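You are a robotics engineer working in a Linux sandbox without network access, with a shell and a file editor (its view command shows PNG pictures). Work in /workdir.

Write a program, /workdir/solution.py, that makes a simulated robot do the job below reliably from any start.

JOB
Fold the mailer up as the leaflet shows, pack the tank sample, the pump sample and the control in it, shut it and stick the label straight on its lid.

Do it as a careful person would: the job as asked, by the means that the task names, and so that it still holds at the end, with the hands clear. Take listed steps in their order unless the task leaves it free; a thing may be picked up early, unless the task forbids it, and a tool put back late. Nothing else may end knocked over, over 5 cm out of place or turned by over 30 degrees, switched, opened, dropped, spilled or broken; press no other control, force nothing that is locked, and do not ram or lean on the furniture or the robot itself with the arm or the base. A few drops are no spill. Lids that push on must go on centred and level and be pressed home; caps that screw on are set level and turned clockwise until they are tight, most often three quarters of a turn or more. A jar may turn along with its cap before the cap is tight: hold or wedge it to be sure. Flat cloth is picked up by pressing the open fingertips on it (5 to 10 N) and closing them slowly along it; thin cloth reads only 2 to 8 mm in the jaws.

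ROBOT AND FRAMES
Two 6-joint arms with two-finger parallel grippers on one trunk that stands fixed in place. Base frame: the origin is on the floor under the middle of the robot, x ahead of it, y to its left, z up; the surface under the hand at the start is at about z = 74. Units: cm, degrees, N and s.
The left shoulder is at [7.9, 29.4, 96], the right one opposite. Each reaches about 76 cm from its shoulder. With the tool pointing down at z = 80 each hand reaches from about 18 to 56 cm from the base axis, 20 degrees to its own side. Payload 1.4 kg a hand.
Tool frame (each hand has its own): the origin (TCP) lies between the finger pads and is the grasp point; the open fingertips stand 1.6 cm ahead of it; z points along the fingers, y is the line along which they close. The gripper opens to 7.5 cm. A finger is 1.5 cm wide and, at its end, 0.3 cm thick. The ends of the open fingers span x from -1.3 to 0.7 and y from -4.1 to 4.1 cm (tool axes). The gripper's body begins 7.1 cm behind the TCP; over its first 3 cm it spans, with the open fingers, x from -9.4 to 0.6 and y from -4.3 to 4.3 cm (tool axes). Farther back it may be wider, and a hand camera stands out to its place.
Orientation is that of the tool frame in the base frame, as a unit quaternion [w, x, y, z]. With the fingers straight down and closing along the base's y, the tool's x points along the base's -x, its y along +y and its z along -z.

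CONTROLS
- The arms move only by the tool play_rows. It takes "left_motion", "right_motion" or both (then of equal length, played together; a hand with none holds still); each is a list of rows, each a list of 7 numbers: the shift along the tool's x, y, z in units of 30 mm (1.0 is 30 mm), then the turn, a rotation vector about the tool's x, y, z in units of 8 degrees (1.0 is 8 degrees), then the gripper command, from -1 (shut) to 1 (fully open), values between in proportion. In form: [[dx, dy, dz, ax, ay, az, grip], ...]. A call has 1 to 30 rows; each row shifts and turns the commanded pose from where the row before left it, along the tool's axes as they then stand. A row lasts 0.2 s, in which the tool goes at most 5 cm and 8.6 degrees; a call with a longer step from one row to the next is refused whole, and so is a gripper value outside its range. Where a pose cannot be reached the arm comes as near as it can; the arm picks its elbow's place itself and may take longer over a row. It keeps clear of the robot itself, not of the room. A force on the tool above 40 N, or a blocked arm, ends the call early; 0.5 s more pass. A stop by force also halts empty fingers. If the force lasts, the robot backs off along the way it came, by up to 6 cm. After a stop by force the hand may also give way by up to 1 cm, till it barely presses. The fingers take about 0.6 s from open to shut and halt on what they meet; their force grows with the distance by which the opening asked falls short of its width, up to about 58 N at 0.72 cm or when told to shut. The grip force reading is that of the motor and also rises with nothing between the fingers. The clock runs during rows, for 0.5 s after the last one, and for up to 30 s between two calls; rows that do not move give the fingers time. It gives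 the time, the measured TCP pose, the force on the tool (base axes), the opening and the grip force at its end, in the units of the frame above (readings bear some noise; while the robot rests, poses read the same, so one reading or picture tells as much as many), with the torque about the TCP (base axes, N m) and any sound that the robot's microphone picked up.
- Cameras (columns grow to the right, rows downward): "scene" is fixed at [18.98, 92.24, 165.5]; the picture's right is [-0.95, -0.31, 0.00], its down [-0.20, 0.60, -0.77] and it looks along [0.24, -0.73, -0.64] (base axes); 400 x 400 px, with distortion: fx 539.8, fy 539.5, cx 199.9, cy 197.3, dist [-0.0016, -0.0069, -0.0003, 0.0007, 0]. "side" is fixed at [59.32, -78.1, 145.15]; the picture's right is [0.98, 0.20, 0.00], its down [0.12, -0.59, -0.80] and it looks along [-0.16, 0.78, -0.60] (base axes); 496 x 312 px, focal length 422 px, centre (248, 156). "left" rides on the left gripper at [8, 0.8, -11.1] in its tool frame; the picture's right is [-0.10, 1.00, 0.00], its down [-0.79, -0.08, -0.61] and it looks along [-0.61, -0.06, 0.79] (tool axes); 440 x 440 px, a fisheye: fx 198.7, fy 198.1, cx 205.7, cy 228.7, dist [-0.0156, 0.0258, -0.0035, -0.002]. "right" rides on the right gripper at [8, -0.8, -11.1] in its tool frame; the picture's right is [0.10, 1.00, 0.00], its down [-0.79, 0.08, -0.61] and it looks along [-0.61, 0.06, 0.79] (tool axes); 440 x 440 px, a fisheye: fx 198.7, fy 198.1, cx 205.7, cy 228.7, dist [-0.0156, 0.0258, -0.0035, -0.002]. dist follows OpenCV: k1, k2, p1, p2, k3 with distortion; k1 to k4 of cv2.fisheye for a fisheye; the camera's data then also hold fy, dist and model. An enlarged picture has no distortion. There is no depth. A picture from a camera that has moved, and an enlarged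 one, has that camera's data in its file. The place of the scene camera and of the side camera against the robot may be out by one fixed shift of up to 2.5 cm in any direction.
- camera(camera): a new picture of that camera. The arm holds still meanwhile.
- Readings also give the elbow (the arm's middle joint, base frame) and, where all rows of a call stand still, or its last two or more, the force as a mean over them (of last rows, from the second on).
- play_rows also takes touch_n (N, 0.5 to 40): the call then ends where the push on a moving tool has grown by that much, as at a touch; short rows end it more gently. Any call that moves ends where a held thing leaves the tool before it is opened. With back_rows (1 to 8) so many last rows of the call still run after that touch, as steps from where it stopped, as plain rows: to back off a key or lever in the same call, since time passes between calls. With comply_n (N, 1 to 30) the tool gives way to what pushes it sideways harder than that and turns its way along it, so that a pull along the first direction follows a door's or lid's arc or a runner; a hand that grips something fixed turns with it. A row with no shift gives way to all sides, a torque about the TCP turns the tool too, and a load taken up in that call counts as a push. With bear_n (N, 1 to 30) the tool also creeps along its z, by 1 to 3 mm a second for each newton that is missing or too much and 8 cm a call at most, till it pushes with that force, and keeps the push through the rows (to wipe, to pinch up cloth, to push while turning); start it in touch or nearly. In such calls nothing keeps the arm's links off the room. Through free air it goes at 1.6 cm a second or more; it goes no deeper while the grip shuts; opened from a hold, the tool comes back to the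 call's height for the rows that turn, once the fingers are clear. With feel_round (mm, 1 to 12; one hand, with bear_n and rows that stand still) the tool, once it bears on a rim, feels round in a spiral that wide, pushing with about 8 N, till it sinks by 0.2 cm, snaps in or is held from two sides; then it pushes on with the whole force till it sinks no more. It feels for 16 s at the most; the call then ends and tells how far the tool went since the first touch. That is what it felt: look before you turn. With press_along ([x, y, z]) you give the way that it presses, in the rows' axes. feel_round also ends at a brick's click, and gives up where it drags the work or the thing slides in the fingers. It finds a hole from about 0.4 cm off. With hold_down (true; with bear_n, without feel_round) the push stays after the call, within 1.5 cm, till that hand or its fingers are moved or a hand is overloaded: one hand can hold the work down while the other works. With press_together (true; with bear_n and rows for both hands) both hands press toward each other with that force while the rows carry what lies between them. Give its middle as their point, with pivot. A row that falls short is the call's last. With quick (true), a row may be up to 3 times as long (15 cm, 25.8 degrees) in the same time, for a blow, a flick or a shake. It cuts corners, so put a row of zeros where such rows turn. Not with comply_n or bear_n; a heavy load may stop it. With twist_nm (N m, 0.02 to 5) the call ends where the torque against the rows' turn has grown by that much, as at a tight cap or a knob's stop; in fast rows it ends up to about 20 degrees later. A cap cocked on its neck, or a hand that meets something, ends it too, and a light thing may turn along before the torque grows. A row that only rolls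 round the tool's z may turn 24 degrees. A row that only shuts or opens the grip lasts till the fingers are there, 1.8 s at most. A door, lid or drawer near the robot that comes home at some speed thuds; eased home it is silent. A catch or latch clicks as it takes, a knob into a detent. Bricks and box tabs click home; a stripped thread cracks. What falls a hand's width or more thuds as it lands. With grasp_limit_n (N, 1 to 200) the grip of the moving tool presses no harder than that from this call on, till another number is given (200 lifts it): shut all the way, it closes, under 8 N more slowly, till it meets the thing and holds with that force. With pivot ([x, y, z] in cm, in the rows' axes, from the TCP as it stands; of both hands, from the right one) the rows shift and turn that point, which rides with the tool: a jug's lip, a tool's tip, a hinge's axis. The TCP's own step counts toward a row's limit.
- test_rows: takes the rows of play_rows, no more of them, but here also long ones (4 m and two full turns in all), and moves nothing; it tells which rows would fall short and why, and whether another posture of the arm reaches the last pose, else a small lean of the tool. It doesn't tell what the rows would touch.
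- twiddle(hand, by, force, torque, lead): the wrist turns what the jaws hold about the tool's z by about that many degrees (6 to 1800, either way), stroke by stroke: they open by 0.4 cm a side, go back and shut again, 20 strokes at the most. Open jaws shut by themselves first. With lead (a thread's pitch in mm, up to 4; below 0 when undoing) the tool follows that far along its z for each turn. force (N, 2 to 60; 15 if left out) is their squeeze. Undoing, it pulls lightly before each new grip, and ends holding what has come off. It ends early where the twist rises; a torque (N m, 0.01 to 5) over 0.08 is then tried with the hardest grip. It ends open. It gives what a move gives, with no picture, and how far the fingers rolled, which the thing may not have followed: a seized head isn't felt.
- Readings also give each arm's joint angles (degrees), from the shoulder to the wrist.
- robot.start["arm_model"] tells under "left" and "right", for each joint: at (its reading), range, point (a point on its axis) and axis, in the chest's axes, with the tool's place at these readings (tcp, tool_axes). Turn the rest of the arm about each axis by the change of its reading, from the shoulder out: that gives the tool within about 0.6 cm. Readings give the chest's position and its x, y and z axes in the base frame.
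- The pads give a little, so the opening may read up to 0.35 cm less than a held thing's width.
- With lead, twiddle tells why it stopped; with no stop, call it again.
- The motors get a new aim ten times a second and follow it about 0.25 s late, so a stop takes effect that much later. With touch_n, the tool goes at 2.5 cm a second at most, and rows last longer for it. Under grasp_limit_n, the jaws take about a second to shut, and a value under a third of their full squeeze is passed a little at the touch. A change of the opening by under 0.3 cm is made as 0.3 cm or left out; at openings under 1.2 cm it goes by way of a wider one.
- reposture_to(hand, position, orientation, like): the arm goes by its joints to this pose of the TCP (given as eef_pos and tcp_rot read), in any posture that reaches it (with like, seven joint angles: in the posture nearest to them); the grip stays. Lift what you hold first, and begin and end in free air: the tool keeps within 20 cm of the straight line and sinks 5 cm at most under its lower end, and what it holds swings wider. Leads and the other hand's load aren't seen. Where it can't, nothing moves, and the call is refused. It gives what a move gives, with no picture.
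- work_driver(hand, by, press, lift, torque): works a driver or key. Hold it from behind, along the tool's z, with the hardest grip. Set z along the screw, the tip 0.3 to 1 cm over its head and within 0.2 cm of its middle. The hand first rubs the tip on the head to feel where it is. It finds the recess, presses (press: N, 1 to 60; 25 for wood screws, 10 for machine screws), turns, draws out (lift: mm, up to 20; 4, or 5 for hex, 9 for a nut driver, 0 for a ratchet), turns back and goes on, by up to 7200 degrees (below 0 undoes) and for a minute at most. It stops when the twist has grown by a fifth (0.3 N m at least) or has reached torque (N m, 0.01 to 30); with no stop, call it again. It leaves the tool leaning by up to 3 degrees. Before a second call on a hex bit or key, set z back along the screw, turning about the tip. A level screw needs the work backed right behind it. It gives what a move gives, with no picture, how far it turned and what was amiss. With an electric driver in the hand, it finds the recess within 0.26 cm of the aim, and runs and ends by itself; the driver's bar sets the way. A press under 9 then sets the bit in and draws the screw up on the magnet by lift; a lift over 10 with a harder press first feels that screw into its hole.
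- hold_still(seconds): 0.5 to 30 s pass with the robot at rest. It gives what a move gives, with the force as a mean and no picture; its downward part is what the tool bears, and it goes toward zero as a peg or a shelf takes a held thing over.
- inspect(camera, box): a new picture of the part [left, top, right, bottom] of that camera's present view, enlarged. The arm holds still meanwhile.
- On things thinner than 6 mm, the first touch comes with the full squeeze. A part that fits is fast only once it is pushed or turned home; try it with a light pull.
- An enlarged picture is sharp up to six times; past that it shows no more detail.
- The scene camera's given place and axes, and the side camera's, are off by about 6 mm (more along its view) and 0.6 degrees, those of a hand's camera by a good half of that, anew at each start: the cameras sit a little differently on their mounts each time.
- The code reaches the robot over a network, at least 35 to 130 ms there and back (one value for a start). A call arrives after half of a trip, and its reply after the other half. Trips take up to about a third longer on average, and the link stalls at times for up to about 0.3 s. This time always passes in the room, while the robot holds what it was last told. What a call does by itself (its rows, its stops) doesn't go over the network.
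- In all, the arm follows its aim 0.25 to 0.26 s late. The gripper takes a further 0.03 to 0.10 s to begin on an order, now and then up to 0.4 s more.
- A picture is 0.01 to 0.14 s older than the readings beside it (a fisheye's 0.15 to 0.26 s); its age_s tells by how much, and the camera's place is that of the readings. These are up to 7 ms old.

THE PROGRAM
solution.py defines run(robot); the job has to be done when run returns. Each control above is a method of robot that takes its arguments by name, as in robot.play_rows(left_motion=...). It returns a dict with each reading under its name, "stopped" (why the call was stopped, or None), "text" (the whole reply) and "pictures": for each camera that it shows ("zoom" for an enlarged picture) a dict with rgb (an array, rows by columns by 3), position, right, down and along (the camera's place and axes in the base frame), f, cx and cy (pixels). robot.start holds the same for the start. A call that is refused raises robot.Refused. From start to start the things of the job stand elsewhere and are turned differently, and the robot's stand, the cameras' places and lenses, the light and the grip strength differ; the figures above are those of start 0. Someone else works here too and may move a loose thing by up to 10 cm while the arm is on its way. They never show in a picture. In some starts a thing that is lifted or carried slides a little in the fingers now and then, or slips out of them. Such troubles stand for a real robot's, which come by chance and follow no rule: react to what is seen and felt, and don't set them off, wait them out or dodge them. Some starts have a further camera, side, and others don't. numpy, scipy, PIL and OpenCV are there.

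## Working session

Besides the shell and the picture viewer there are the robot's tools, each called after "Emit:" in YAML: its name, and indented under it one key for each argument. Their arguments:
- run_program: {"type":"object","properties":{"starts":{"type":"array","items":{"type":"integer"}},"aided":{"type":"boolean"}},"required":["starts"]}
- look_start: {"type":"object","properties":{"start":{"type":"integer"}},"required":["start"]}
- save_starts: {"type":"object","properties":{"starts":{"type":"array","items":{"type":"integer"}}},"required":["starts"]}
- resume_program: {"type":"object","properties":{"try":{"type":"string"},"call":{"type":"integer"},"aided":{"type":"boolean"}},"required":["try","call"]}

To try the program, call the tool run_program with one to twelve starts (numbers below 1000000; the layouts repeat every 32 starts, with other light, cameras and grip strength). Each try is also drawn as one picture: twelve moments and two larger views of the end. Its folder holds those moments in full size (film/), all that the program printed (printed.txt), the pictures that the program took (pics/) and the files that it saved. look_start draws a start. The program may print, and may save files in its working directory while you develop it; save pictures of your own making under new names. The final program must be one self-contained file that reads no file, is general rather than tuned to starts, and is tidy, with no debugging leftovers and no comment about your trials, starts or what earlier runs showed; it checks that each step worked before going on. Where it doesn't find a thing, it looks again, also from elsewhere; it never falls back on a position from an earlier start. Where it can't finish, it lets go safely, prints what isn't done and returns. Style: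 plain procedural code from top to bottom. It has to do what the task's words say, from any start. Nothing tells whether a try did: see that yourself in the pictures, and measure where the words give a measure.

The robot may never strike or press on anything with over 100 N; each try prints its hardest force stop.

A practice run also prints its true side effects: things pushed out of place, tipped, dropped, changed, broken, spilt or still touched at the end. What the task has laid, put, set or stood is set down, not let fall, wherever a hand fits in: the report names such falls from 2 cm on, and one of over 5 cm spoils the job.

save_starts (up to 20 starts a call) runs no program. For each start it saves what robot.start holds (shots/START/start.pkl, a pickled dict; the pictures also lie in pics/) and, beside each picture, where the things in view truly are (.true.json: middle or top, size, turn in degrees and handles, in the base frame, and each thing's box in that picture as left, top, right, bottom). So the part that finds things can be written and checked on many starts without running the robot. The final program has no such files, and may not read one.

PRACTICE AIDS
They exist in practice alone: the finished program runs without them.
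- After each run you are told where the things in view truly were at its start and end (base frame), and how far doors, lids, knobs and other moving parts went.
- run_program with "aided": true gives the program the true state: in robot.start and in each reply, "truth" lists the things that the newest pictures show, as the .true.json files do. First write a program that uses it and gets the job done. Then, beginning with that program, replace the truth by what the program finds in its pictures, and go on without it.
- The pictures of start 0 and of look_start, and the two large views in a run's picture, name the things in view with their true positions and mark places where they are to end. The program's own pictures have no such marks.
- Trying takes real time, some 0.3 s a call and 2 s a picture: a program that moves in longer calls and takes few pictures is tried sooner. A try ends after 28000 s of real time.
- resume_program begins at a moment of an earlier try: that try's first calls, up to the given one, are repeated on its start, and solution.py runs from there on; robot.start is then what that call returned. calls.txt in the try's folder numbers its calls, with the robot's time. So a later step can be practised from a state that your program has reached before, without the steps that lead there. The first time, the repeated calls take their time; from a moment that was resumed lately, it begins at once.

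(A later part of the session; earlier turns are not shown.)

```bash
cd /workdir; cat src/f_lid.py src/g_jars.py src/h_label.py
```

```text
# ---------------------------------------------------------------- shutting

LID_TILT = 30


def lid_grips(hand, opening):
    """Stops that bring the fingers in from the side, over the flat tuck flap and down onto the lid."""
    origin, axes = panel_frame('lid')
    R = axes @ tool((-ACROSS[hand] * sin(30), -cos(30), 0), (ACROSS[hand], 0, 0))
    return [tip_at(origin + axes @ vec(x * ACROSS[hand], y, 0), R, opening) for x, y in ((15, 22), (11, 22), (4, 21.6), (-0.5, 19.2))]


def hold_lid(hand):
    stops = lid_grips(hand, 4.5)
    travel(hand, *stops[:2], speed=3)
    follow(hand, stops[2:], speed=1.5, rest=1)
    settle(hand)
    follow(hand, [stops[-1], backed(stops[-1], 0, 0)], rest=3)
    need(width(hand) > 0.08, f'the {hand} hand missed the lid')
    shift(hand, 0, push=-7 * UP)


def leave_lid(hand):
    shift(hand, 0, push=0)
    follow(hand, lid_grips(hand, 4.5)[::-1], speed=2)


def wing_stop(hand, fold):
    name, R = hand + ' wing', side_tool(hand, 60, np.interp(fold, (30, 140), (0, 32)))
    return tip_at(touching(name, ACROSS[hand] * 11.3, 16.9, R, {name: fold}), R)


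def crease_wing(hand):
    """Sweep the lid's wing round with the shut fingers, so far that it will stand square by itself."""
    start = K['folds'].get(hand + ' wing', 0) - 25
    travel(hand, backed(wing_stop(hand, start), 6), wing_stop(hand, start), speed=3)
    sweep(hand, hand + ' wing', lambda fold: wing_stop(hand, fold), start, 155, 7, DWELL)
    ease_off(hand, [wing_stop(hand, fold) for fold in (140, 120, 100, 85, 68)])
    follow(hand, [backed(wing_stop(hand, 68), 7)], rest=1)


def astride(name, x, y, R, folds, spare=0.0):
    """The stop at which the front fingertip lies on a flap of the lid, and the rear one behind the lid with room to spare."""
    origin, axes = panel_frame('lid', folds)
    front = 1 if R[:, 1] @ axes[:, 2] > 0 else -1
    tip = touching(name, x, y, R, folds, (front,))
    opening = (axes[:, 2] @ (tip - origin) + CARD / 2) / (axes[:, 2] @ R[:, 1] * front)
    return tip_at(tip, R, max(SHUT, opening + spare), front)


def wing_pinch(hand, fold, lid=None):
    name, side, lid = hand + ' wing', ACROSS[hand], K['folds'].get('lid', 0) if lid is None else lid
    R = panel_frame('lid', {'lid': lid})[1] @ tool((-side * cos(22), -sin(22), np.interp(fold, (0, 60, 145, 174), (0.12, 0, 0, 0.08))), (0, -1, 0))
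    return astride(name, side * np.interp(fold, (60, 120), (11.2, 10.4)), np.interp(fold, (60, 120), (15.0, 14.3)), R, {name: fold, 'lid': lid},
                   np.interp(fold, (0, 60, 110, 145), (0, 1.8, 1.8, 0)))


def take_wing(hand):
    """Sweep a wing round with the front finger and pinch it onto the lid, which gives this hand a hold of the lid."""
    other, start = OTHER[hand], K['folds'].get(hand + ' wing', 0) - 25
    travel(hand, backed(wing_pinch(hand, start), 7), wing_pinch(hand, start), speed=3)
    sweep(hand, hand + ' wing', lambda fold: wing_pinch(hand, fold), start, 112, 7)
    play({hand: [wing_pinch(hand, fold) for fold in (128, 145, 160)], other: [(*K['goal'][other], None)] * 3}, speed=0.5,
         push={hand: way(-2 * ACROSS[hand], 0, 0), other: -5 * UP}, rest=1)
    follow(hand, [backed(wing_pinch(hand, 174), 0, 0)], push=0, speed=0.5, rest=3)
    need(width(hand) > 0.35, f'the {hand} hand missed the wing')
    shift(hand, 0, push=-5 * UP)
    K['folds'][hand + ' wing'] = 174


def tuck_grip(hand, fold, opening, out=0.0):
    origin, axes = panel_frame('tuck', {'tuck': fold})
    R = axes @ tool((-ACROSS[hand] * sin(30), -cos(30), 0), (ACROSS[hand], 0, 0))
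    return tip_at(origin + axes @ vec(0, 22.3 + out, 0), R, opening)


def break_tuck(hand):
    """Take the tuck flap alone and bend it forward, which softens its crease."""
    shift(hand, 0, push=0)
    set_jaws(hand, 2)
    follow(hand, [tuck_grip(hand, 0, 2), tuck_grip(hand, 0, 0)], rest=2)
    follow(hand, [tuck_grip(hand, fold, 0) for fold in (15, 30, 45, 60)], turning=5, rest=12)
    follow(hand, [tuck_grip(hand, 45, 0), tuck_grip(hand, 33, 0), tuck_grip(hand, 33, 3), tuck_grip(hand, 33, 3), tuck_grip(hand, 33, 3, 6)], speed=2)
    K['folds']['tuck'] = 30


def tilt_lid(hand):
    follow(hand, [backed(wing_pinch(hand, 174, lid), 0, 0) for lid in (10, 20, LID_TILT)], push=-5 * UP, turning=4, rest=1)
    K['folds']['lid'] = LID_TILT


def ridge_stop(hand, lid, tuck, spare=0.0):
    return astride('tuck', 0, 24.7, upright_tool(hand, 28, lid - LID_TILT), {'lid': lid, 'tuck': tuck}, spare)


def take_ridge(hand):
    """With the lid tilted by the other hand, sweep the tuck flap over with the front finger and stay astride of it."""
    def stop(tuck):
        return ridge_stop(hand, K['folds']['lid'], tuck, np.interp(tuck, (-20, 20, 90, 118), (0, 2.5, 2, 0)))

    start = K['folds']['tuck'] - 25
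    p, R, wide = stop(start)
    travel(hand, (p + 6 * UP, R, wide), (p, R, wide), speed=3)
    sweep(hand, 'tuck', stop, start, 118, 9)
    K['folds']['tuck'] = 110


def free_wing(hand):
    play({each: [(*K['goal'][each], None)] for each in HANDS}, push={hand: -3 * UP, OTHER[hand]: -4 * UP}, rest=1)
    follow(hand, [wing_pinch(hand, fold) for fold in (160, 145, 128, 112, 96, 80)], push=0, speed=0.6)
    follow(hand, [backed(wing_pinch(hand, 80), 8)], rest=1)
    K['folds'][hand + ' wing'] = 92


def behind_stops(hand):
    R = side_tool(hand, 52, -5)
    return [tip_at(place(x * ACROSS[hand], y, z), R) for x, y, z in ((12, 9, 7), (2, 7.6, 1.5), (1, 6.4, 0.7), (1, 6.0, 0.2))]


def stand_behind(hand):
    """Set the shut fingers on the table behind the mailer, as a stop for it."""
    stops = behind_stops(hand)
    travel(hand, *stops[:2], speed=3)
    follow(hand, stops[2:3], speed=0.8)
    settle(hand)
    follow(hand, stops[3:], speed=0.4)
    shift(hand, 0, push=-16 * UP)


def tuck_in(hand, tuck=130):
    """Bring the lid down with the tuck flap held in, let the flap go behind the front wall and press the lid home."""
    other, pose = OTHER[hand], K['pose']
    shift(hand, 0, push=-2.5 * UP)
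    for lid in [each for each in (31, 38, 45, 52, 59, 65) if each > K['folds']['lid'] - 7] + [70]:
        back = way(0, np.interp(lid, (30, 55), (0, 2.5)), 0)
        K['pose'] = beside(pose, 0, max(0, -lag(other)[:3] @ way(0, 1, 0)))
        play({hand: [ridge_stop(hand, lid, tuck)], other: [(*K['goal'][other], None)]}, speed=0.6, turning=4,
             push={hand: back - 2.5 * UP, other: -1.5 * back - 14 * UP})
    p, R, wide = ridge_stop(hand, 70, tuck)
    rear = 1 if R[:, 1] @ way(0, 1, 0) > 0 else -1
    origin, axes = panel_frame('lid', {'lid': 70})
    along = (p + R @ vec(0, rear * wide / 2, 1.6) - origin) @ axes[:, 1]

    def press(lid, forward, opening):
        R = upright_tool(hand, 28, forward)
        return tip_at(touching('lid', 0, along, R, {'lid': lid}, (rear,)), R, opening, rear)

    play({hand: [press(71, 36, wide + 0.6), press(73, 25, wide + 1.4), press(76, 12, 6.5)], other: [(*K['goal'][other], None)] * 3},
         speed=0.4, turning=3, rest=1, push={hand: -4 * UP, other: -12 * UP})
    follow(hand, [press(lid, 12, 6.5) for lid in (83, 90)], speed=0.6, push=-10 * UP, rest=DWELL)
    shift(hand, 0, push=0)
    shift(hand, 3 * UP, speed=0.6)
    shift(hand, way(0, -3, 10))
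    shift(other, way(0, 0.5, 0.5), push=0)
    shift(other, way(2 * ACROSS[other], 2.5, 1))
    shift(other, way(10 * ACROSS[other], 0, 10), rest=1)
    K['folds'].update({'lid': 90, 'tuck': 90, 'left wing': 90, 'right wing': 90})


# ---------------------------------------------------------------- jars

# The TCP's height over a held jar's foot, the jars' places across the mailer, and how the hand may lean.
JAR_GRIP, SEATS, SEAT_ROW, LEANS = 2.9, dict(zip(JARS, (4.3, 0.1, -4.1))), -0.7, (28, 35, 42, 48)


def jar_tool(azimuth, lean):
    return spin(UP, azimuth) @ tool((tan(lean), tan(7), -1), (-1, 0, 0))


def jar_stop(spot, azimuth, lean, foot=0.0, opening=0):
    return vec(*spot[:2], TABLE + foot + JAR_GRIP), jar_tool(azimuth, lean), opening


def jar_approach(spot, others, leans):
    """The best way for the left hand to stand at a jar: its merit, azimuth and lean."""
    blocks, best = [jar_block(other) for other in others] + mailer_blocks() + [TRUNK], (-np.inf, 0, 0)
    for lean in leans:
        for azimuth in sorted(range(-110, 111, 20), key=abs):
            stop = jar_stop(spot, azimuth, lean, 0, 5.6)
            merit = min(16, 12 * min(gap(hand_balls(*backed(stop, by)), blocks) for by in (0, 4)) + 2) - 0.3 * (lean - 28)
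            if merit > best[0]:
                best = max(best, (min(merit, slack('left', *stop[:2]), slack('left', *backed(stop, 7)[:2])), azimuth, lean))
    return best


def search_jar(name):
    """Look for a jar all over the table, from further places if need be."""
    K['jars'].pop(name, None)
    views = [overview('left')] + fixed_views()
    spot = find_jar(views, name)
    if spot is None:
        park('left')
        spot = find_jar(views + fixed_views() + [look('left')], name)
    need(spot is not None, f'the {name} is not in view')
    K['jars'][name] = spot


def pick_jar(name, leans=LEANS):
    """Take a jar from the table, after a last look from close by. Returns the hand's azimuth and lean."""
    for _ in range(4):
        spot = K['jars'][name]
        merit, azimuth, lean = jar_approach(spot, [other for key, other in K['jars'].items() if key != name], leans)
        need(merit > -3, f'the {name} stands where the left hand cannot take it')
        travel('left', backed(jar_stop(spot, azimuth, lean, 0, OPEN), 7), rest=1)
        seen = find_jar([look('left')], name, spot, 13)
        if seen is None:
            search_jar(name)
            continue
        K['jars'][name] = seen
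        if np.linalg.norm(seen - spot) < 1.5:
            settle('left')
            stop = jar_stop(seen, azimuth, lean)
            follow('left', [backed(stop, 5, 5.6), backed(stop, 0, 5.6)], speed=1.5)
            set_jaws('left', 0, rest=4, grasp_limit_n=25)
            if 2.9 < width('left') < 4:
                K['load'] = name
                del K['jars'][name]
                return azimuth, lean
            set_jaws('left', 5.6, grasp_limit_n=200)
            follow('left', [backed(stop, 7, OPEN)])
    raise Trouble(f'the {name} could not be taken')


def carry_jar(spots, azimuths, lean):
    """Carry the held jar through spots, as low as the other jars allow, with the hand turned as given at each."""
    line = np.vstack([np.linspace(a, b, 20) for a, b in zip(spots, spots[1:])])
    height = 4.8 if any(np.linalg.norm(line - other, axis=1).min() < 7.5 for other in K['jars'].values()) else 2.0
    steps = np.column_stack([spots, azimuths])
    stops = [jar_stop(step[:2], step[2], lean, height) for a, b in zip(steps, steps[1:]) for step in np.linspace(a, b, 3)]
    K['way_down'] = [stops[0], jar_stop(spots[0], azimuths[0], lean)]
    follow('left', stops[:1], speed=1.2, carrying=True)
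    follow('left', stops[1:], speed=2.5, turning=7, carrying=True)
    K['way_down'] = stops[::-1] + K['way_down'][1:]
    need(width('left') > 2.9, f"the {K['load']} slipped out")


def set_jar_down(stop, opening):
    p, R, _ = stop
    move('left', p + 0.8 * UP, R, speed=1.2, carrying=True)
    if fell_behind('left'):
        move('left', p + 0.8 * UP, R, speed=1.2, carrying=True)
    settle('left')
    move('left', p, speed=0.4, push=-2 * UP, rest=1)
    set_jaws('left', opening, grasp_limit_n=200, push=0)
    K.update(load=None, way_down=[])
    follow('left', [backed(stop, 4, opening), (p - 4 * R[:, 2] + 6 * UP, R, opening)], speed=2, rest=1)


def bare_table(views):
    """A map (as of table_map) of how far each place is from anything that does not look like the table."""
    votes = 0
    for view in map(uncovered, views):
        seen = table_map(view, view['open']) > 0.9
        colour = colour_map(view)
        x, y = np.mgrid[0:100:0.5, -60:70:0.5]
        sure = seen & (np.abs(x - 50) < 12) & (y > 0) & (y < 35) & (colour[..., 2] - colour[..., 0] < 0.25)
        if sure.sum() > 200:
            tint = colour - colour.mean(2, keepdims=True)
            rough = cv2.morphologyEx(colour.mean(2), cv2.MORPH_GRADIENT, np.ones((3, 3)))
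            plain = (np.abs(tint - np.median(tint[sure], 0)).max(2) < 0.1) & (rough < 0.2)
            votes = votes + seen * np.where(plain, 1.0, -1.0)
    return cv2.distanceTransform(np.uint8(cv2.medianBlur(np.uint8(votes > 0), 3)), cv2.DIST_L2, 3) / 2


def shift_jar(name, now, later):
    """Set a jar at a handy place out of the way of some balls, if it can be also of those to come later."""
    others, lying, spots = [other for key, other in K['jars'].items() if key != name], mailer_balls(), []
    for spot in np.mgrid[max(26, K['near'] + 4):70:2.0, 6:50:2.0].reshape(2, -1).T:
        block, room = [jar_block(spot)], K['bare'][int(2 * spot[0]), int(2 * spot[1] + 120)]
        if room > 3 and min([np.linalg.norm(spot - other) for other in others] + [9]) > 5.5 and min(gap(now, block), gap(lying, block)) > 1.3:
            spots.append((8 * min(gap(later, block), 2.5) + 2 * min(room, 5) - 0.1 * np.linalg.norm(spot - (50, 22)), tuple(spot)))
    ways = ((vec(*spot), jar_approach(spot, others, LEANS[:2])) for _, spot in sorted(spots, reverse=True)[:40])
    spot = next((spot for spot, way_ in ways if way_[0] > 8), None)
    need(spot is not None, f'there is no free place for the {name}')
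    azimuth, lean = pick_jar(name)
    turned = jar_approach(spot, others, (lean,))[1]
    line = np.linspace(where('left')[0][:2], spot, 9)
    handy = line[np.abs(np.linalg.norm(line - K['arm']['left']['point'][0][:2], axis=1) - 38).argmin()]
    carry_jar([line[0], handy, handy, spot], (azimuth, azimuth, turned, turned), lean)
    set_jar_down(jar_stop(spot, turned, lean), 5.6)
    K['jars'][name] = spot


def clear_jars(now, later):
    now, later = (balls[balls[:, 2] - balls[:, 3] < TABLE + JAR_HEIGHT + 1.5] for balls in (now, np.vstack([later, mailer_balls()])))
    for name in sorted(K['jars'], key=lambda name: -K['jars'][name][0]):
        if gap(now, [jar_block(K['jars'][name])]) < 0.8:
            shift_jar(name, now, later)


def pack_jar(name):
    """Set a jar on its seat in the mailer. One that needs the hand to lean too far for that is first brought nearer."""
    if jar_approach(K['jars'][name], [other for key, other in K['jars'].items() if key != name], LEANS[:2])[0] < 3:
        lane = np.vstack([mailer_balls(), [(*place(-16, y, 3), 6) for y in (0, 5)]])
        shift_jar(name, lane, lane)
    azimuth, lean = pick_jar(name, LEANS[:2])
    x, y, _ = (where('left')[0] - place(0, 0, 0)) @ frame_of(K['pose'])[1]
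    round_wing = [place(x, y, 0), place(min(x, -23), max(y, 0), 0), place(-23, -0.3, 0), place(-16.5, -0.3, 0)]
    carry_jar([spot[:2] for spot in round_wing], (azimuth, azimuth, K['pose'][2], K['pose'][2]), lean)
    refit(back=4)
    need(near_site(K['sites']['lid'], 1.6), 'the mailer has been moved')
    door, seat = place(-13.5, SEAT_ROW, 0), place(SEATS[name], SEAT_ROW, 0)
    follow('left', [jar_stop(door, K['pose'][2], lean, 7.2), jar_stop(seat, K['pose'][2], lean, 7.2)], speed=2.5, carrying=True)
    K['way_down'] = [jar_stop(seat, K['pose'][2], lean, CARD)]
    set_jar_down(K['way_down'][0], 4.4)
    views = [look('left')] + fixed_views(place(0, 0, 3), 30)
    if find_jar(views, name, seat, 2.5, CARD) is not None:
        K['packed'].append(name)
    follow('left', [jar_stop(place(-22, -0.3, 0), K['pose'][2], lean, 9, OPEN)], rest=1)


# ---------------------------------------------------------------- the label

# Where the fingertips take the label, in its frame, and where its middle belongs on the shut mailer.
PINCH, LABEL_SEAT = vec(0, -2.5, 0), vec(1.8, 0.15, 5.95)


def label_stop(point, axes, pitch, grip, opening=0):
    """The stop at which the label's near end is at a point and its far end points down by so many degrees.

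    The grip is the fingertips' place from that end, and the tool's axes, in the label's frame."""
    axes = axes @ spin((1, 0, 0), -pitch)
    return tip_at(point + axes @ grip[0], axes @ grip[1], opening)


def label_grip(skew, camera):
    return np.zeros(3), tool((-sin(skew), cos(skew), 0), (camera * cos(skew), camera * sin(skew), 0))


def peel_stop(pitch, grip, height=0.0, opening=0):
    origin, axes = frame_of(K['label'])
    return label_stop(origin + axes @ PINCH + (FEEDER_HEIGHT + height) * UP, axes, pitch, grip, opening)


def lay_stop(pitch, y, height, grip, opening=0):
    """The stop with the label's near end so far from its seat's middle, and so high over the lid."""
    return label_stop(place(*(LABEL_SEAT + (0, y, height))), frame_of(K['pose'])[1], pitch, grip, opening)


def choose_label_grip():
    """The pitch and the grip at which the right hand reaches both the feeder and the lid best."""
    best = (-np.inf, None)
    for pitch in (40, 30, 50):
        for camera, skew in [(1, skew) for skew in (-10, 0, -20, 10, -30, 20)] + [(-1, skew) for skew in (30, 45, 15, 60)]:
            grip = label_grip(skew, camera)
            stops = [backed(peel_stop(pitch, grip), 5), peel_stop(pitch, grip), peel_stop(pitch, grip, 6), lay_stop(30, -2, 6, grip), lay_stop(22, -2.8, 1, grip)]
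            merit = 14 - 0.1 * abs(skew + 5) - 0.15 * abs(pitch - 40)
            for stop in stops:
                merit = min(merit, slack('right', *stop[:2])) if merit > best[0] else merit
            best = max(best, (merit, (pitch, grip)), key=lambda option: option[0])
    need(best[0] > -2, 'the label is out of reach')
    return best[1]


def peel_label():
    """Take the label by the end that overhangs the feeder and lift it off."""
    for _ in range(3):
        pitch, grip = choose_label_grip()
        expected = K['label']
        travel('right', backed(peel_stop(pitch, grip, 2, 5), 6), rest=1)
        K['label'] = find_label([look('right')] + fixed_views(vec(*expected[:2], TABLE + FEEDER_HEIGHT), 36), expected, 13)
        if K['label'] is None:
            K['label'] = expected
            raise Trouble('the label is not on its feeder')
        if np.linalg.norm((K['label'] - expected) / (1.5, 1.5, 8)) < 1:
            break
    follow('right', [backed(peel_stop(pitch, grip, 0.2, 5), by) for by in (4, 1)], speed=1)
    settle('right')
    follow('right', [peel_stop(pitch, grip, 0.2, 5), peel_stop(pitch, grip, 0.2, 3)], speed=1, rest=1)
    follow('right', [peel_stop(pitch, grip, height) for height in (0.4, 0.7, 1.0, 1.2)], rest=2)
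    follow('right', [peel_stop(pitch, grip, 4)], speed=0.5)
    follow('right', [peel_stop(pitch, grip, 8)], speed=1)
    K['load'] = 'label'
    return grip


def dab_stop(x, y, height=0.0, opening=SHUT):
    return tip_at(place(*(LABEL_SEAT + (x, y, 0.4 + height))), upright_tool('left', 40), opening)


def measure_label_grip(grip):
    """Look how the label lies in the fingers."""
    p, R = where('right')
    axes = R @ grip[1].T
    origin = p + R @ vec(0, 0, 1.6) - axes @ (grip[0] + PINCH)
    views = [look('left')] + fixed_views(origin, 24)
    origin, axes, share = fit_label(views, origin, axes @ spin((1, 0, 0), -4), (0.6, 0.6, 0.25, 4, 2, 6))
    need(share > 0.35, 'the label is not in the right hand')
    normal = R[:, 1] * np.sign(R[:, 1] @ axes[:, 2])
    across = unit(axes[:, 0] - normal * (axes[:, 0] @ normal))
    flat = np.column_stack([across, cross(normal, across), normal])
    return (p + R @ vec(0, 0, 1.6) - origin - axes @ PINCH) @ flat * (1, 1, 0), flat.T @ R


def lay_label(grip):
    """Let the label's far edge touch the lid, roll the label down, pin it with the other hand and draw the fingers out."""
    refit('left', lid=3)
    y, height = 4 - 6.5 * cos(34), 6.5 * sin(34)
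    travel('right', lay_stop(30, y, height + 6, grip), lay_stop(30, y, height + 2, grip), hanging=4, rest=1)
    travel('left', dab_stop(-6, 1, 8, OPEN), rest=1)
    grip = measure_label_grip(grip)
    follow('right', [lay_stop(30, y, height + 1, grip)], speed=0.6, rest=1)
    settle('right')
    follow('right', [lay_stop(30, y, height - 0.3, grip), lay_stop(25, -2.15, 1.9, grip), lay_stop(22, -2.45, 0.9, grip)], speed=0.4, rest=1)
    follow('left', [dab_stop(-4, 2.4, 5), dab_stop(0, 2.4, 3), dab_stop(0, 2.4)], speed=1.5)
    shift('left', 0, push=-8 * UP, rest=3)
    follow('right', [lay_stop(22, -2.45, 1.2, grip, 1.5)], rest=3)
    follow('right', [lay_stop(22, -4.2, 1.2, grip, 1.5), lay_stop(22, -7, 1.5, grip, 1.5)], speed=0.45)
    follow('right', [lay_stop(22, -9, 7, grip, 1.5)], speed=2)
    K['load'] = None


def press_label():
    """Dab the label down all over with both fingertips."""
    shift('left', 0, push=0)
    shift('left', 1.5 * UP)
    for x, opening in ((0, 2.2), (-2.1, 2.2), (2.1, 2.2), (2.1, 6.2), (0, 6.2), (-2.1, 6.2)):
        follow('left', [dab_stop(x, 0, 1.5, opening)] * 2 + [dab_stop(x, 0, 0, opening)], speed=1.2, push=0)
        shift('left', 0, push=-10 * UP, rest=2)
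        follow('left', [dab_stop(x, 0, 1.5, opening)], push=0)
    follow('left', [dab_stop(-3, 0, 8, OPEN)], rest=1)


def label_on_lid():
    """How far the label is shifted and turned from its place on the lid; None if it is not there."""
    refit('left')
    seat, axes = place(*LABEL_SEAT), frame_of(K['pose'])[1]
    views = [look(camera, seat, 24) for camera in showing(seat + np.mgrid[-3:4:3, -4:5:4, 0:1].reshape(3, -1).T @ axes.T)]
    p, A, share = fit_label(views, seat, axes, (1, 1, 0.05, 0.2, 0.2, 8)) if views else (seat, axes, 0)
    return np.r_[((p - seat) @ axes)[:2], np.degrees(rotvec(axes.T @ A)[2])] if share > 0.4 else None
```

```bash
cd /workdir; cat src/d_sight.py src/d_things.py src/c_survey.py
```

```text
# ---------------------------------------------------------------- seeing the folded mailer

def rim(outline, spacing):
    """Points along a panel's outline, each with the way along it and the way outward."""
    corners, rows = np.array(outline, float), []
    for a, b in zip(corners, np.roll(corners, -1, 0)):
        d, count = unit(b - a), int(np.linalg.norm(b - a) / spacing) + 1
        out = vec(d[1], -d[0]) * np.sign(vec(d[1], -d[0]) @ (a - corners.mean(0)))
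        rows += [[(*(a + (b - a) * k / count), 0), (*d, 0), (*out, 0)] for k in range(count)]
    return np.array(rows)


COARSE_RIMS = {name: rim(panel[3], 2.5)[:, 0] for name, panel in PANELS.items()}
FINE_RIMS = {name: rim(panel[3], 0.5) for name, panel in PANELS.items()}


def face_toward(view, origin, axes):
    """The origin of that face of a panel which a camera sees."""
    return origin + axes[:, 2] * CARD / 2 * np.sign((view['p'] - origin) @ axes[:, 2])


def silhouette(view, frames):
    mask = np.zeros(view['rgb'].shape[:2], np.uint8)
    rims = [face_toward(view, origin, axes) + COARSE_RIMS[name] @ axes.T for name, (origin, axes) in frames.items()]
    pixels = np.int32(np.clip(project(view, np.vstack(rims)), -2000, 2000) * 16)
    for part in np.split(pixels, np.cumsum([len(points) for points in rims])[:-1]):
        cv2.fillPoly(mask, [part], 1, shift=4)
    return mask


def unhidden(view, blocks=()):
    """The pixels of a view that neither the arms nor the given blocks cover."""
    h, w = view['rgb'].shape[:2]
    mask = in_picture(view, np.mgrid[:w, :h].T.reshape(-1, 2)).reshape(h, w).astype(np.uint8)
    for *centre, radius in view['arms']:
        ray = centre - view['p']
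        distance = np.linalg.norm(ray)
        if distance > radius + 2 and ray @ view['R'][:, 2] > 0.1 * distance:
            u, v = unit(cross(ray, view['R'][:, 0] + 0.1)), unit(cross(ray, cross(ray, view['R'][:, 0] + 0.1)))
            ring = [centre + (radius + 0.02 + 0.005 * distance) * (u * cos(a) + v * sin(a)) for a in range(0, 360, 36)]
            cv2.fillPoly(mask, [np.int32(np.clip(project(view, ring), -2000, 2000))], 0)
    for origin, axes, low, high in blocks:
        corners = origin + np.array(np.meshgrid(*zip(low - 0.4, high + 0.4))).reshape(3, -1).T @ axes.T
        if ((corners - view['p']) @ view['R'][:, 2]).min() > 0:
            cv2.fillConvexPoly(mask, cv2.convexHull(np.int32(np.clip(project(view, corners), -2000, 2000))), 0)
    return mask


def tint_of(rgb):
    f = cv2.GaussianBlur(rgb.astype(np.float32), (0, 0), 0.7)
    return (f[..., 2] - f[..., 0]) / (f[..., 2] + f[..., 0] + 20)


def prepared(view):
    """A view with what the fit needs. Its score is the area (cm2) of a pixel, counted for blue card and against all else."""
    free, tint = unhidden(view, standing_things() + [jar_block(place(SEATS[name], SEAT_ROW, 0)) for name in K['packed']]), tint_of(view['rgb'])
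    near = (cv2.dilate(silhouette(view, panel_frames(K['pose'], K['folds'])), np.ones((61, 61))) > 0) & (free > 0)
    plain = tint[near & (tint < 0.17)]
    limit = np.clip(np.median(plain) if len(plain) else 0, -0.1, 0.08) * 0.55 + 0.16
    size = np.linalg.norm(place(0, 0, 3) - view['p']) / view['f'][0]
    return dict(view, free=free, blue=blueness(view['rgb']), card=np.clip((tint - limit) / 0.07, -1, 1), size=size,
                score=np.clip((tint - limit) / 0.07, -1, 1) * free * np.float32(size ** 2))


def overlap(views, frames):
    return sum(float(view['score'][silhouette(view, frames) > 0].sum()) for view in views)


def edge_marks(view, frames, reach):
    """Points of the panels on the silhouette's edge, where the picture shows that edge, and at how many it could have."""
    mask, marks = silhouette(view, frames), []
    for name, (origin, axes) in frames.items():
        local = FINE_RIMS[name][:, 0] + FINE_RIMS[name][:, 1] * 0.1 + (face_toward(view, origin, axes) - origin) @ axes
        u, n = picture_normals(view, origin + local @ axes.T, FINE_RIMS[name][:, 1] @ axes.T, FINE_RIMS[name][:, 2] @ axes.T)
        edge = in_picture(view, u) & (sample(mask, u + 1.8 * n) + sample(mask, u + 4 * n) == 0) & (sample(mask, u - 3 * n) > 0)
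        if edge.any():
            found, fall, _ = find_steps(view['blue'], u[edge], n[edge], reach)
            good = (fall > 6) & (sample(view['card'], found - 2.5 * n[edge]) > 0.3) & (sample(view['card'], found + 3 * n[edge]) < 0)
            free = sample(view['free'], found + 2 * n[edge]) * sample(view['free'], found - n[edge]) > 0
            marks.append((view, name, local[edge][good & free], found[good & free], n[edge][good & free], free.sum()))
    return marks


def fit_mailer(views, doubts, shift_doubt, others=()):
    """Fit the mailer's pose and the angles of some creases (name: doubt in degrees) to views.

    Other states of its creases are taken up if they fit clearly better.
    Returns whether the views show the blue and the edges that are then to be expected."""
    views, names = [prepared(view) for view in views], list(doubts)
    K['folds'].update(max([{}, *others], key=lambda other: overlap(views, panel_frames(K['pose'], {**K['folds'], **other})) - 4 * bool(other)))
    guess = np.r_[K['pose'], [K['folds'].get(name, 0.0) for name in names]]
    spread = np.r_[shift_doubt, shift_doubt, 4 * shift_doubt, [doubts[name] for name in names]]

    def frames_at(x):
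        return panel_frames(x[:3], {**K['folds'], **dict(zip(names, x[3:]))})

    def worth(x):
        return overlap(views, frames_at(x)) - 0.6 * (((x - guess) / spread) ** 2).sum()

    def misfit(x, marks):
        frames = frames_at(x)
        return np.concatenate([((project(view, frames[name][0] + local @ frames[name][1].T) - found) * n).sum(1) * view['size'] / 0.3
                               for view, name, local, found, n, _ in marks] + [[]])

    x = guess.copy()
    for trials in (np.linspace(-2.5, 2.5, 11), np.linspace(-1, 1, 7), np.linspace(-0.3, 0.3, 5)):
        for step in np.diag(spread):
            x = max((x + k * step for k in trials), key=worth)
    for reach in (0.7, 0.45, 0.3):
        marks = [mark for view in views for mark in edge_marks(view, frames_at(x), float(np.clip(round(reach / view['size']), 2, 9)))]
        x, misfits = robust_fit(lambda x: misfit(x, marks), x, guess, spread, 0.6)
    K['pose'] = x[:3]
    K['folds'].update(zip(names, x[3:]))
    masks = [silhouette(view, frames_at(x)) > 0 for view in views]
    shown = sum((view['score'][mask] > 0).sum() for view, mask in zip(views, masks))
    blue = shown / max(1, sum(view['free'][mask].sum() for view, mask in zip(views, masks)))
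    edges = (np.abs(misfits) < 1).sum() / max(40, sum(mark[-1] for mark in marks))
    K['quality'] = blue, edges, sum(mark[-1] for mark in marks)
    return blue > 0.75 and edges > 0.55


def peek(hand):
    """Take a free hand to where its camera has the mailer in view."""
    side = SIDE[hand]
    R = tool((0.25, -0.35 * side, -1), (-1, 0.8 * side, 0))
    travel(hand, (within_reach(hand, place(0, 0, 18) + vec(-5, 15 * side, 0), R), R, OPEN), rest=1)


def refit(*free_hands, others=(), **doubts):
    """Look where the mailer is now, and at the creases named (with _ for a space). It may have been moved a good way.

    A free hand goes to look if the cameras show too little of it."""
    doubts = {name.replace('_', ' '): doubt for name, doubt in doubts.items()}
    pose, folds, points = K['pose'], dict(K['folds']), mailer_balls()[:, :3]
    if free_hands and sum(showing(points).values()) < 0.7:
        peek(free_hands[0])
    views = views_of(points)
    for shift_doubt, loose in ((0.8, ()), (0.8, ('front', 'back', 'lid')), (4.0, ()), (6.0, ('front', 'back', 'lid'))):
        K['pose'], K['folds'] = pose, dict(folds)
        if shift_doubt > 5:
            for hand in free_hands[:1]:
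                peek(hand)
            views = fixed_views() + [look(hand) for hand in HANDS if hand in showing(points)]
            if folds.get('back', 0) < 20:
                K['pose'] = search_blank(views, np.arange(0, 360, 4))[0]
        if views and (others or shift_doubt > 1):
            fit_mailer(views, {}, shift_doubt)
        if views and fit_mailer(views, {**doubts, **{name: max(8, doubts.get(name, 0)) for name in loose}}, 0.8, others):
            return
    K['pose'], K['folds'] = pose, folds
    raise Trouble('the mailer does not look as it should')


# ---------------------------------------------------------------- seeing the jars and the label

JARS = ('tank sample', 'pump sample', 'control')
CAP = JAR_HEIGHT - 0.45
LABEL_HALF = vec(3.0, 4.0)


def cap_colour(rgb, name):
    """How much each pixel has the colour of a jar's cap (yellow, red or green), from 0 to 1."""
    f = cv2.GaussianBlur(rgb.astype(np.float32), (0, 0), 0.7)
    r, g, b = np.moveaxis(f / (f.sum(2, keepdims=True) + 15), 2, 0)
    strength = (np.minimum(g - b, 0.42 - 3 * np.abs(r - g - 0.09)) / 0.25, (r - np.maximum(g, b)) / 0.36, (g - np.maximum(r, b)) / 0.15)
    return np.clip(strength[JARS.index(name)], 0, 1)


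def best_place(views, images, z, shape, near=None, radius=0.0):
    """Where on a level a shape fits the views' images best: the place, and the mean fit in the views that show it."""
    fits, shares = [], []
    for view, image in zip(views, images):
        seen = table_map(view, view['open'], z)
        shares.append(np.clip(cv2.filter2D(seen, -1, np.abs(shape) / np.abs(shape).sum()) * 3 - 1.8, 0, 1))
        fits.append(cv2.filter2D(table_map(view, image, z) * seen, -1, shape) * shares[-1])
    fit = sum(fits) / (np.maximum(sum(shares), 1) + 0.25)
    x, y = np.mgrid[0:100:0.5, -60:70:0.5]
    fit[(x < 15) | (x > 85)] = -1
    if near is not None:
        fit[np.hypot(x - near[0], y - near[1]) > radius] = -1
    k = np.unravel_index(np.argmax(fit), fit.shape)
    return vec(x[k], y[k]), fit[k]


def uncovered(view):
    return view if 'open' in view else dict(view, open=unhidden(view).astype(np.float32))


def find_jar(views, name, near=None, radius=0.0, foot=0.0):
    """Where a jar stands, with its foot so far over the table; None if the views do not show it."""
    views, z = [uncovered(view) for view in views], TABLE + foot + CAP
    images = [cap_colour(view['rgb'], name) for view in views]
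    r = np.hypot(*np.mgrid[-4:4.1:0.5, -4:4.1:0.5])
    disc, ring = r < 1.6, (r > 2.6) & (r < 3.6)
    spot, fit = best_place(views, images, z, np.float32(disc / disc.sum() - 1.3 * ring / ring.sum()), near, radius)
    if fit < 0.42:
        return None
    offsets, middles = np.mgrid[-3.4:3.5:0.1, -3.4:3.5:0.1].reshape(2, -1).T, []
    offsets = offsets[np.linalg.norm(offsets, axis=1) < 3.4]
    for view, image in zip(views, images):
        u = project(view, np.column_stack([spot + offsets, np.full(len(offsets), z)]))
        colour = sample(image, u)
        cap = colour > (np.percentile(colour, 90) + np.percentile(colour, 20)) / 2
        if np.percentile(colour, 90) > 0.5 and 800 < cap.sum() < 2200:
            whole = sample(view['open'], u[cap]).mean()
            middles.append((spot + offsets[cap].mean(0), (whole ** 8 + 0.01) / np.linalg.norm(view['p'] - vec(*spot, z)) ** 3))
    return np.average([m for m, _ in middles], 0, [w for _, w in middles]) if middles else spot


def whiteness(view, size):
    """How white each pixel is, with print filled in; a pixel is so many cm wide."""
    f = cv2.GaussianBlur(view['rgb'].min(2).astype(np.float32), (0, 0), 0.6)
    return cv2.morphologyEx(f / np.percentile(f, 99.5), cv2.MORPH_CLOSE, np.ones((2 * int(0.35 / size) + 1,) * 2))


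def pixel_size(view, point):
    return np.linalg.norm(point - view['p']) / view['f'][0]


def colour_map(view):
    """A view laid onto the table (as of table_map), as logarithms of its colours."""
    return np.log(np.stack([table_map(view, channel) for channel in cv2.split(cv2.GaussianBlur(view['rgb'], (0, 0), 1).astype(np.float32))], 2) + 8)


def table_edge(views):
    """How far ahead the table begins: at the farthest even step in colour that runs right across the views. None if they show none."""
    x = np.arange(0, 100, 0.5)
    seen, stepping = np.full(len(x), 20), np.zeros(len(x))
    for view in views:
        bare = table_map(view, (blue_score(view['rgb']) <= 0) * np.float32(unhidden(view, standing_things()))) > 0.9
        free = cv2.erode(np.uint8(bare), np.ones((9, 3)))[:, 60:190] > 0
        steps = cv2.filter2D(colour_map(view), -1, np.float32([[-1], [-1], [0], [0], [0], [1], [1]]) / 2)[:, 60:190]
        for k in np.flatnonzero((free.sum(1) > 10) & (x > 15) & (x < 44)):
            usual = np.median(steps[k, free[k]], 0)
            seen[k] += free[k].sum()
            stepping[k] += (steps[k, free[k]] @ usual > 0.18 * np.linalg.norm(usual)).sum() * (np.linalg.norm(usual) > 0.18)
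    clear = stepping / seen > 0.5
    return x[clear & (x > x[clear].max() - 3)].mean() if clear.any() else None


def search_label(views, near=None, radius=0.0):
    """Poses at which something white lies on something dark like the label on its feeder, the likeliest first."""
    images = [np.clip(whiteness(view, 0.17), 0.25, 1) for view in views]
    grid, found = np.mgrid[-11:11.1:0.5, -11:11.1:0.5].transpose(1, 2, 0), []
    for yaw in range(-170, -9, 10):
        x, y = np.moveaxis(grid @ spin(UP, yaw)[:2, :2], 2, 0)
        white = (np.abs(x) < 2.8) & (np.abs(y) < 3.8)
        dark = (np.abs(x) < 5.4) & (y > -0.8) & (y < 9.3) & ((np.abs(x) > 3.5) | (y > 4.5))
        rim_ = (np.abs(x) < 4.4) & (np.abs(y) < 5.4) & ((np.abs(x) > 3.3) | (np.abs(y) > 4.3))
        shape = white / white.sum() - 0.7 * dark / dark.sum() - 0.5 * rim_ / rim_.sum()
        spot, fit = best_place(views, images, TABLE + FEEDER_HEIGHT, np.float32(shape), near, radius)
        found.append((fit, (*spot, yaw)))
    return [vec(*pose) for fit, pose in sorted(found, reverse=True)[:6] if fit > 0.18]


def fit_label(views, origin, axes, spread):
    """Fit the label's frame to its edges, within a spread of shifts and turns along its own axes.

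    Returns the frame and the share of the unhidden edge that was found."""
    edge = rim([(-3, -4), (3, -4), (3, 4), (-3, 4)], 0.25)
    edge = edge[(np.abs(edge[:, 0, :2]) < LABEL_HALF - 0.3).any(1)]
    views, spread, x = [dict(uncovered(view), white=whiteness(view, pixel_size(view, origin))) for view in views], np.array(spread, float), np.zeros(6)

    def frame_at(x):
        return origin + axes @ x[:3], axes @ turn(np.radians(x[3:]))

    def misfit(x, marks):
        p, A = frame_at(x)
        return np.concatenate([((project(view, p + local @ A.T) - found) * n).sum(1) * size / 0.15
                               for view, local, found, n, size in marks])

    for reach in (1.4, 0.8, 0.45, 0.25):
        (p, A), marks, shown = frame_at(x), [], 0
        for view in views:
            size = pixel_size(view, p)
            u, n = picture_normals(view, p + edge[:, 0] @ A.T, edge[:, 1] @ A.T, edge[:, 2] @ A.T)
            found, fall, before = find_steps(view['white'], u, n, float(max(2, round(reach / size))))
            free = sample(view['open'], u) > 0.5
            good = free & (fall > 0.07) & (before > 0.45)
            marks.append((view, edge[good, 0], found[good], n[good], size))
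            shown += free.sum()
        x, misfits = robust_fit(lambda x: misfit(x, marks), x, 0, spread, max(0.7, reach / 0.4))
    return *frame_at(x), (np.abs(misfits) < 1).sum() / max(shown, 40)


def find_label(views, near=None, radius=0.0):
    """The label's pose on its feeder; None if the views do not show it."""
    views = [uncovered(view) for view in views]
    fits = [fit_label(views, origin + FEEDER_HEIGHT * UP, axes, (1, 1, 0.03, 0.1, 0.1, 10))
            for origin, axes in map(frame_of, search_label(views, near, radius))]
    p, A, share = max(fits, key=lambda fit: fit[2], default=(None, None, 0))
    return vec(p[0], p[1], np.degrees(np.arctan2(A[1, 0], A[0, 0]))) if share > 0.5 else None


# ---------------------------------------------------------------- finding the blank

def blue_score(rgb):
    """1 where a picture shows blue card, -1 where it shows something else, 0 where it is too dark to tell."""
    f = cv2.GaussianBlur(rgb.astype(np.float32), (0, 0), 0.8)
    tint = (f[..., 2] - f[..., 0]) / (f[..., 2] + f[..., 0] + 20)
    score = np.clip((tint - 0.13) / 0.06, -1, 1)
    return np.where((score < 0) & (f.max(2) < 55), 0, score).astype(np.float32)


def table_map(view, image, z=TABLE):
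    """An image of a view laid onto a level plane: rows along x from 0, columns along y from -60, 0.5 cm apart."""
    x, y = np.mgrid[0:100:0.5, -60:70:0.5]
    points = np.column_stack([x.ravel(), y.ravel(), np.full(x.size, z)])
    u = project(view, points)
    seen = in_picture(view, u) & ((points - view['p']) @ view['R'][:, 2] > 0)
    return (sample(image, u) * seen).reshape(x.shape).astype(np.float32)


def search_blank(views, yaws):
    """The pose at which the blank's shape fits the blue in the views best, and the share of it that they show."""
    blue = np.clip(sum(table_map(view, blue_score(view['rgb'])) for view in views), -1, 1)
    half = np.array([p for run_ in OUTLINE for p in run_])
    outline = np.vstack([half, half[::-1] * (-1, 1)])
    best = (-np.inf, None)
    for yaw in yaws:
        shape = np.zeros((121, 121), np.float32)
        cv2.fillPoly(shape, [np.int32(np.round((outline @ spin(UP, yaw)[:2, :2].T * 2 + 60)[:, ::-1]))], 1)
        scores = cv2.filter2D(blue, -1, 2 * shape - cv2.dilate(shape, np.ones((9, 9))), borderType=cv2.BORDER_CONSTANT)
        i, j = np.unravel_index(np.argmax(scores), scores.shape)
        if scores[i, j] / shape.sum() > best[0]:
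            best = scores[i, j] / shape.sum(), vec(i / 2, j / 2 - 60, wrap(yaw))
    return best[1], best[0]


def aimed_at_blank(view):
    """The view moved over the table till the blank shows where it is taken to lie."""
    seen, _ = search_blank([view], K['pose'][2] + np.arange(-12, 13, 3))
    (a, A), (b, B) = frame_of(seen), frame_of(K['pose'])
    return dict(view, p=b + B @ A.T @ (view['p'] - a), R=B @ A.T @ view['R'])


def within_reach(hand, p, R, room=6):
    """The place nearest to p, toward the hand's shoulder, at which the tool can stand like this."""
    toward = unit(vec(14, 30 * SIDE[hand], p[2]) - p)
    return next((p + toward * d for d in range(0, 30, 2) if slack(hand, p + toward * d, R) > room), None)


def parking(hand, swing=None):
    """The stop at which a hand waits, with its arm swung out to the side by so many degrees."""
    out, foot = spin(UP, SIDE[hand] * (K['swing'][hand] if swing is None else swing)), vec(8, 29.5 * SIDE[hand], 98)
    return foot + out @ vec(18, 10.5 * SIDE[hand], 0), out @ tool(-UP, (-1, 0.3 * SIDE[hand], 0)), OPEN


def best_swing(hand):
    """The swing at which a waiting arm hides least of the table from the fixed cameras."""
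    table = np.mgrid[28:64:4.0, -30:35:4.0, TABLE:TABLE + 7:6.0].reshape(3, -1).T

    def shown(swing):
        arms = arm_balls(hand, posture(hand, *parking(hand, swing)[:2])[0], OPEN, 1)
        return sum(share_shown(dict(aim_of(camera), arms=arms), table) for camera in K['fixed']) - 0.001 * swing

    return max((0, 25, 50, 75), key=shown)


def parked(hand):
    return np.linalg.norm(K['goal'][hand][0] - parking(hand)[0]) < 1


def park(*hands):
    for hand in hands:
        if not parked(hand):
            travel(hand, parking(hand), rest=1)


def way_out(hand):
    """Stops by which a hand that is high over the table goes to wait."""
    return [parking(hand, swing) for swing in np.linspace(0, K['swing'][hand], 3)]


# Stands of a hand over the blank: the fingers' lean ahead and inward, the camera's azimuth and the height.
STANDS = ((0.1, 0.1, 170, 17), (0.7, 0.1, 180, 13), (0.5, 0.7, 130, 13), (0, 0.9, 90, 13), (0, 0.1, 95, 13), (0.3, 0.4, 215, 13))


def survey(hand, stands):
    """Look at the flat blank from several sides, to learn where the hand truly is."""
    side, views, count = SIDE[hand], [], len(K['sights'])
    follow(hand, way_out(hand)[::-1])
    for ahead, inward, azimuth, height in stands:
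        R = tool((ahead, -side * inward, -1), (cos(azimuth), side * sin(azimuth), 0))
        p = within_reach(hand, 0.6 * place(0, 3, 0) + 0.4 * vec(43, 0, TABLE) + vec(-3, 3 * side, height), R)
        if p is None or not move(hand, p, R, OPEN, rest=1):
            continue
        views.append(look(hand))
        if sight_blank(aimed_at_blank(views[-1]), (16, 10, 6, 3, 2)):
            calibrate()
    if len(views) > 3:
        K['tips'][hand] = fingertip_shift(views)
        calibrate()
    follow(hand, way_out(hand), rest=1)
    need(len(K['sights']) - count >= 0.6 * len(stands), f'the {hand} camera does not make out the blank')


def overview(hand):
    """A hand's view from high over its own side of the table."""
    travel(hand, (vec(38, 25 * SIDE[hand], 96), tool((0.35, 0, -1), (-1, 0, 0)), OPEN), rest=1)
    return look(hand)


def calibrate_on_blank():
    """Find the flat blank, and use it to bring both arms and the fixed cameras into one frame."""
    K.update(sights=[], tips={}, error={hand: ERROR_MEAN.copy() for hand in HANDS}, swing={hand: best_swing(hand) for hand in HANDS})
    for hand in HANDS:
        resume_from_reading(hand)
    play({hand: way_out(hand) for hand in HANDS}, rest=1)
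    views = fixed_views()
    K['pose'], share = search_blank(views, np.arange(0, 360, 4))
    if share < 0.7:
        K['pose'], share = search_blank(views + [overview(hand) for hand in HANDS], np.arange(0, 360, 4))
        park(*HANDS)
    need(share > 0.4, 'the blank is not in view')
    for hand, stands in (('left', STANDS[1:]), ('right', STANDS), ('left', STANDS[:1])):
        survey(hand, stands)
    for _ in range(3):
        worst = max(range(len(K['sights'])), key=lambda k: K['sights'][k]['misfit'])
        if K['sights'][worst]['misfit'] > 5 and worst < len(K['sights']) - 1:
            del K['sights'][worst]
            calibrate()
    need(max(sight['misfit'] for sight in K['sights']) < 5, 'the blank did not lie still')
    for camera in list(K['fixed']):
        view = look(camera, place(0, 5, 0), 60)
        fitted, _, count = fit_camera_to_blank(aimed_at_blank(view), K['pose'], (10, 6, 3, 2), 0.03)
        K['fixed'][camera] = np.r_[fitted['p'] - view['p'], rotvec(fitted['R'] @ view['R'].T)]
        if count < 50:
            del K['fixed'][camera]
```

```bash
cd /workdir; cat lg.sh; cat showv.py showl.py t_path.py; ./lg.sh 117_83 '== 3' 60 | cut -c1-220; ls views | grep 117_83 | head -80 | tr '\n' ' '
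```

```text
#!/bin/bash
# lg.sh run_start [from-pattern]
cat /workdir/runs/${1%_*}_start${1#*_}/log.txt | awk -v p="${2:-}" 'p=="" || $0 ~ p {f=1} f' | cut -c1-${3:-200}
# showv.py cols size files...: views with the believed mailer drawn, cropped round it
from dev import *
import sys
out=[];cols,size=int(sys.argv[1]),int(sys.argv[2])
for f in sys.argv[3:]:
    d=pickle.load(open(f if '/' in f else glob.glob('views/%s*.pkl'%f)[0],'rb'));v=d['view'];K.update(pose=d['pose'],folds=d['folds'])
    u=project(v,mailer_balls()[:,:3]);h,w=v['rgb'].shape[:2]
    if os.environ.get('AT'):
        a=[float(x) for x in os.environ['AT'].split(',')];u=project(v,place(*a[:3])+np.vstack([np.eye(3),-np.eye(3)])*a[3])
    lo=np.clip(u.min(0)-8,0,[w,h]);hi=np.clip(u.max(0)+8,0,[w,h]);c=(lo+hi)/2;r=max((hi-lo).max()/2,20);s=size/2/r
    im=cv2.warpAffine(v['rgb'][:,:,::-1],np.array([[s,0,size/2-s*c[0]],[0,s,size/2-s*c[1]]]),(size,size),flags=cv2.INTER_CUBIC)
    im=np.uint8(255*(im/255.)**0.65)
    if not os.environ.get('RAW'):
        for n,(o,A) in panel_frames(K['pose'],K['folds']).items():
            cv2.polylines(im,[np.int32(((project(v,o+COARSE_RIMS[n]@A.T)-c)*s+size/2).clip(-3000,3000))],True,(0,255,255),1,cv2.LINE_AA)
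    cv2.putText(im,f[-16:],(3,12),0,0.4,(255,255,255));out.append(im)
while len(out)%cols: out.append(out[0]*0)
cv2.imwrite('v/a.png',np.vstack([np.hstack(out[i:i+cols]) for i in range(0,len(out),cols)]))
# showl.py cols size r files: crop round the label on its feeder
from dev import *
import sys
out=[];cols,size,rr=int(sys.argv[1]),int(sys.argv[2]),float(sys.argv[3])
for f in sys.argv[4:]:
    d=pickle.load(open(glob.glob('views/%s*.pkl'%f)[0],'rb'));v=d['view'];o,A=frame_of(d['label']);o=o+7.5*UP
    u=project(v,o+np.vstack([np.eye(3),-np.eye(3)])*rr);h,w=v['rgb'].shape[:2]
    lo=u.min(0);hi=u.max(0);c=(lo+hi)/2;r=max((hi-lo).max()/2,20);s=size/2/r
    im=cv2.warpAffine(v['rgb'][:,:,::-1],np.array([[s,0,size/2-s*c[0]],[0,s,size/2-s*c[1]]]),(size,size),flags=cv2.INTER_CUBIC)
    im=np.uint8(255*(im/255.)**0.65)
    cv2.polylines(im,[np.int32((project(v,o+np.array([(-3,-4,0),(3,-4,0),(3,4,0),(-3,4,0)])@A.T)-c)*s+size/2)],True,(0,255,255),1,cv2.LINE_AA)
    cv2.putText(im,f[-16:],(3,12),0,0.4,(255,255,255));out.append(im)
while len(out)%cols: out.append(out[0]*0)
cv2.imwrite('v/a.png',np.vstack([np.hstack(out[i:i+cols]) for i in range(0,len(out),cols)]))
from dev import *
import sys
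run,a,b=sys.argv[1],int(sys.argv[2]),int(sys.argv[3]);hs=sys.argv[4] if sys.argv[4:] else 'lr';loc=len(sys.argv)>5
heavy=[pickle.load(open(f,'rb')) for f in sorted(glob.glob('/workdir/st/%s/s*.pkl'%run))][-1][0]
print('near',heavy['near'])
for n in range(a,b):
    k,t,m,s=pickle.load(open('st/%s/c%03d.pkl'%(run,n),'rb'));K.clear();K.update(heavy);K.update(k)
    o=[]
    for h in HANDS:
        if h[0] not in hs: continue
        p,R=where(h);g,G=K['goal'][h];O,M=frame_of(K['pose']) if loc else (TABLE*UP,np.eye(3))
        o.append('%s tip%s lag%s/%.0f push%s F%s w%.2f'%(h[0],np.round(M.T@(p+R[:,2]*1.6-O),1),np.round(M.T@(p-g),1),angle_between(R,G),np.round(M.T@K['push'][h][:3]),np.round(M.T@K['last'][h+'_wrist_force']),width(h)))
    print(n,*o)
== 3 raise_back_wall call 144 t=205 wall=562
   #149 [40.8 9.7 -76] err [0 0.1 -0.8]   ~fr=50(51) ~bk=-0(
TROUBLE 157 raise_back_wall the left hand missed the back wa
   #170 [42.5 8.7 -48] err [0 0 0]   ~fr=50(51) ~bk=0(-0)
TROUBLE 178 raise_back_wall the left hand missed the back wa
   #191 [40.7 7.9 -44] err [0 0.1 0]   ~fr=50(50) ~bk=0(-0)
TROUBLE 199 raise_back_wall the left hand missed the back wa
   #209 [40.4 7.6 -43] err [-0.1 -0.1 -1.2]  
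    fail
117_83_006_left.pkl 117_83_008_left.pkl 117_83_010_left.pkl 117_83_012_left.pkl 117_83_014_left.pkl 117_83_018_right.pkl 117_83_020_right.pkl 117_83_022_right.pkl 117_83_024_right.pkl 117_83_026_right.pkl 117_83_028_right.pkl 117_83_032_left.pkl 117_83_034_scene.pkl 117_83_035_side.pkl 117_83_036_scene.pkl 117_83_037_side.pkl 117_83_039_left.pkl 117_83_041_right.pkl 117_83_042_scene.pkl 117_83_043_side.pkl 117_83_044_left.pkl 117_83_045_right.pkl 117_83_049_scene.pkl 117_83_050_side.pkl 117_83_051_left.pkl 117_83_052_right.pkl 117_83_057_scene.pkl 117_83_058_side.pkl 117_83_059_left.pkl 117_83_060_right.pkl 117_83_071_scene.pkl 117_83_072_side.pkl 117_83_073_left.pkl 117_83_074_right.pkl 117_83_081_scene.pkl 117_83_082_side.pkl 117_83_083_left.pkl 117_83_084_right.pkl 117_83_091_scene.pkl 117_83_092_side.pkl 117_83_093_left.pkl 117_83_094_right.pkl 117_83_101_scene.pkl 117_83_102_side.pkl 117_83_103_left.pkl 117_83_104_right.pkl 117_83_111_scene.pkl 117_83_112_side.pkl 117_83_113_left.pkl 117_83_114_right.pkl 117_83_121_scene.pkl 117_83_122_side.pkl 117_83_123_left.pkl 117_83_124_right.pkl 117_83_131_scene.pkl 117_83_132_side.pkl 117_83_133_left.pkl 117_83_134_right.pkl 117_83_141_scene.pkl 117_83_142_side.pkl 117_83_143_left.pkl 117_83_144_right.pkl 117_83_146_scene.pkl 117_83_147_side.pkl 117_83_148_left.pkl 117_83_149_right.pkl 117_83_167_scene.pkl 117_83_168_side.pkl 117_83_169_left.pkl 117_83_170_right.pkl 117_83_188_scene.pkl 117_83_189_side.pkl 117_83_190_left.pkl 117_83_191_right.pkl 117_83_209_scene.pkl 
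```

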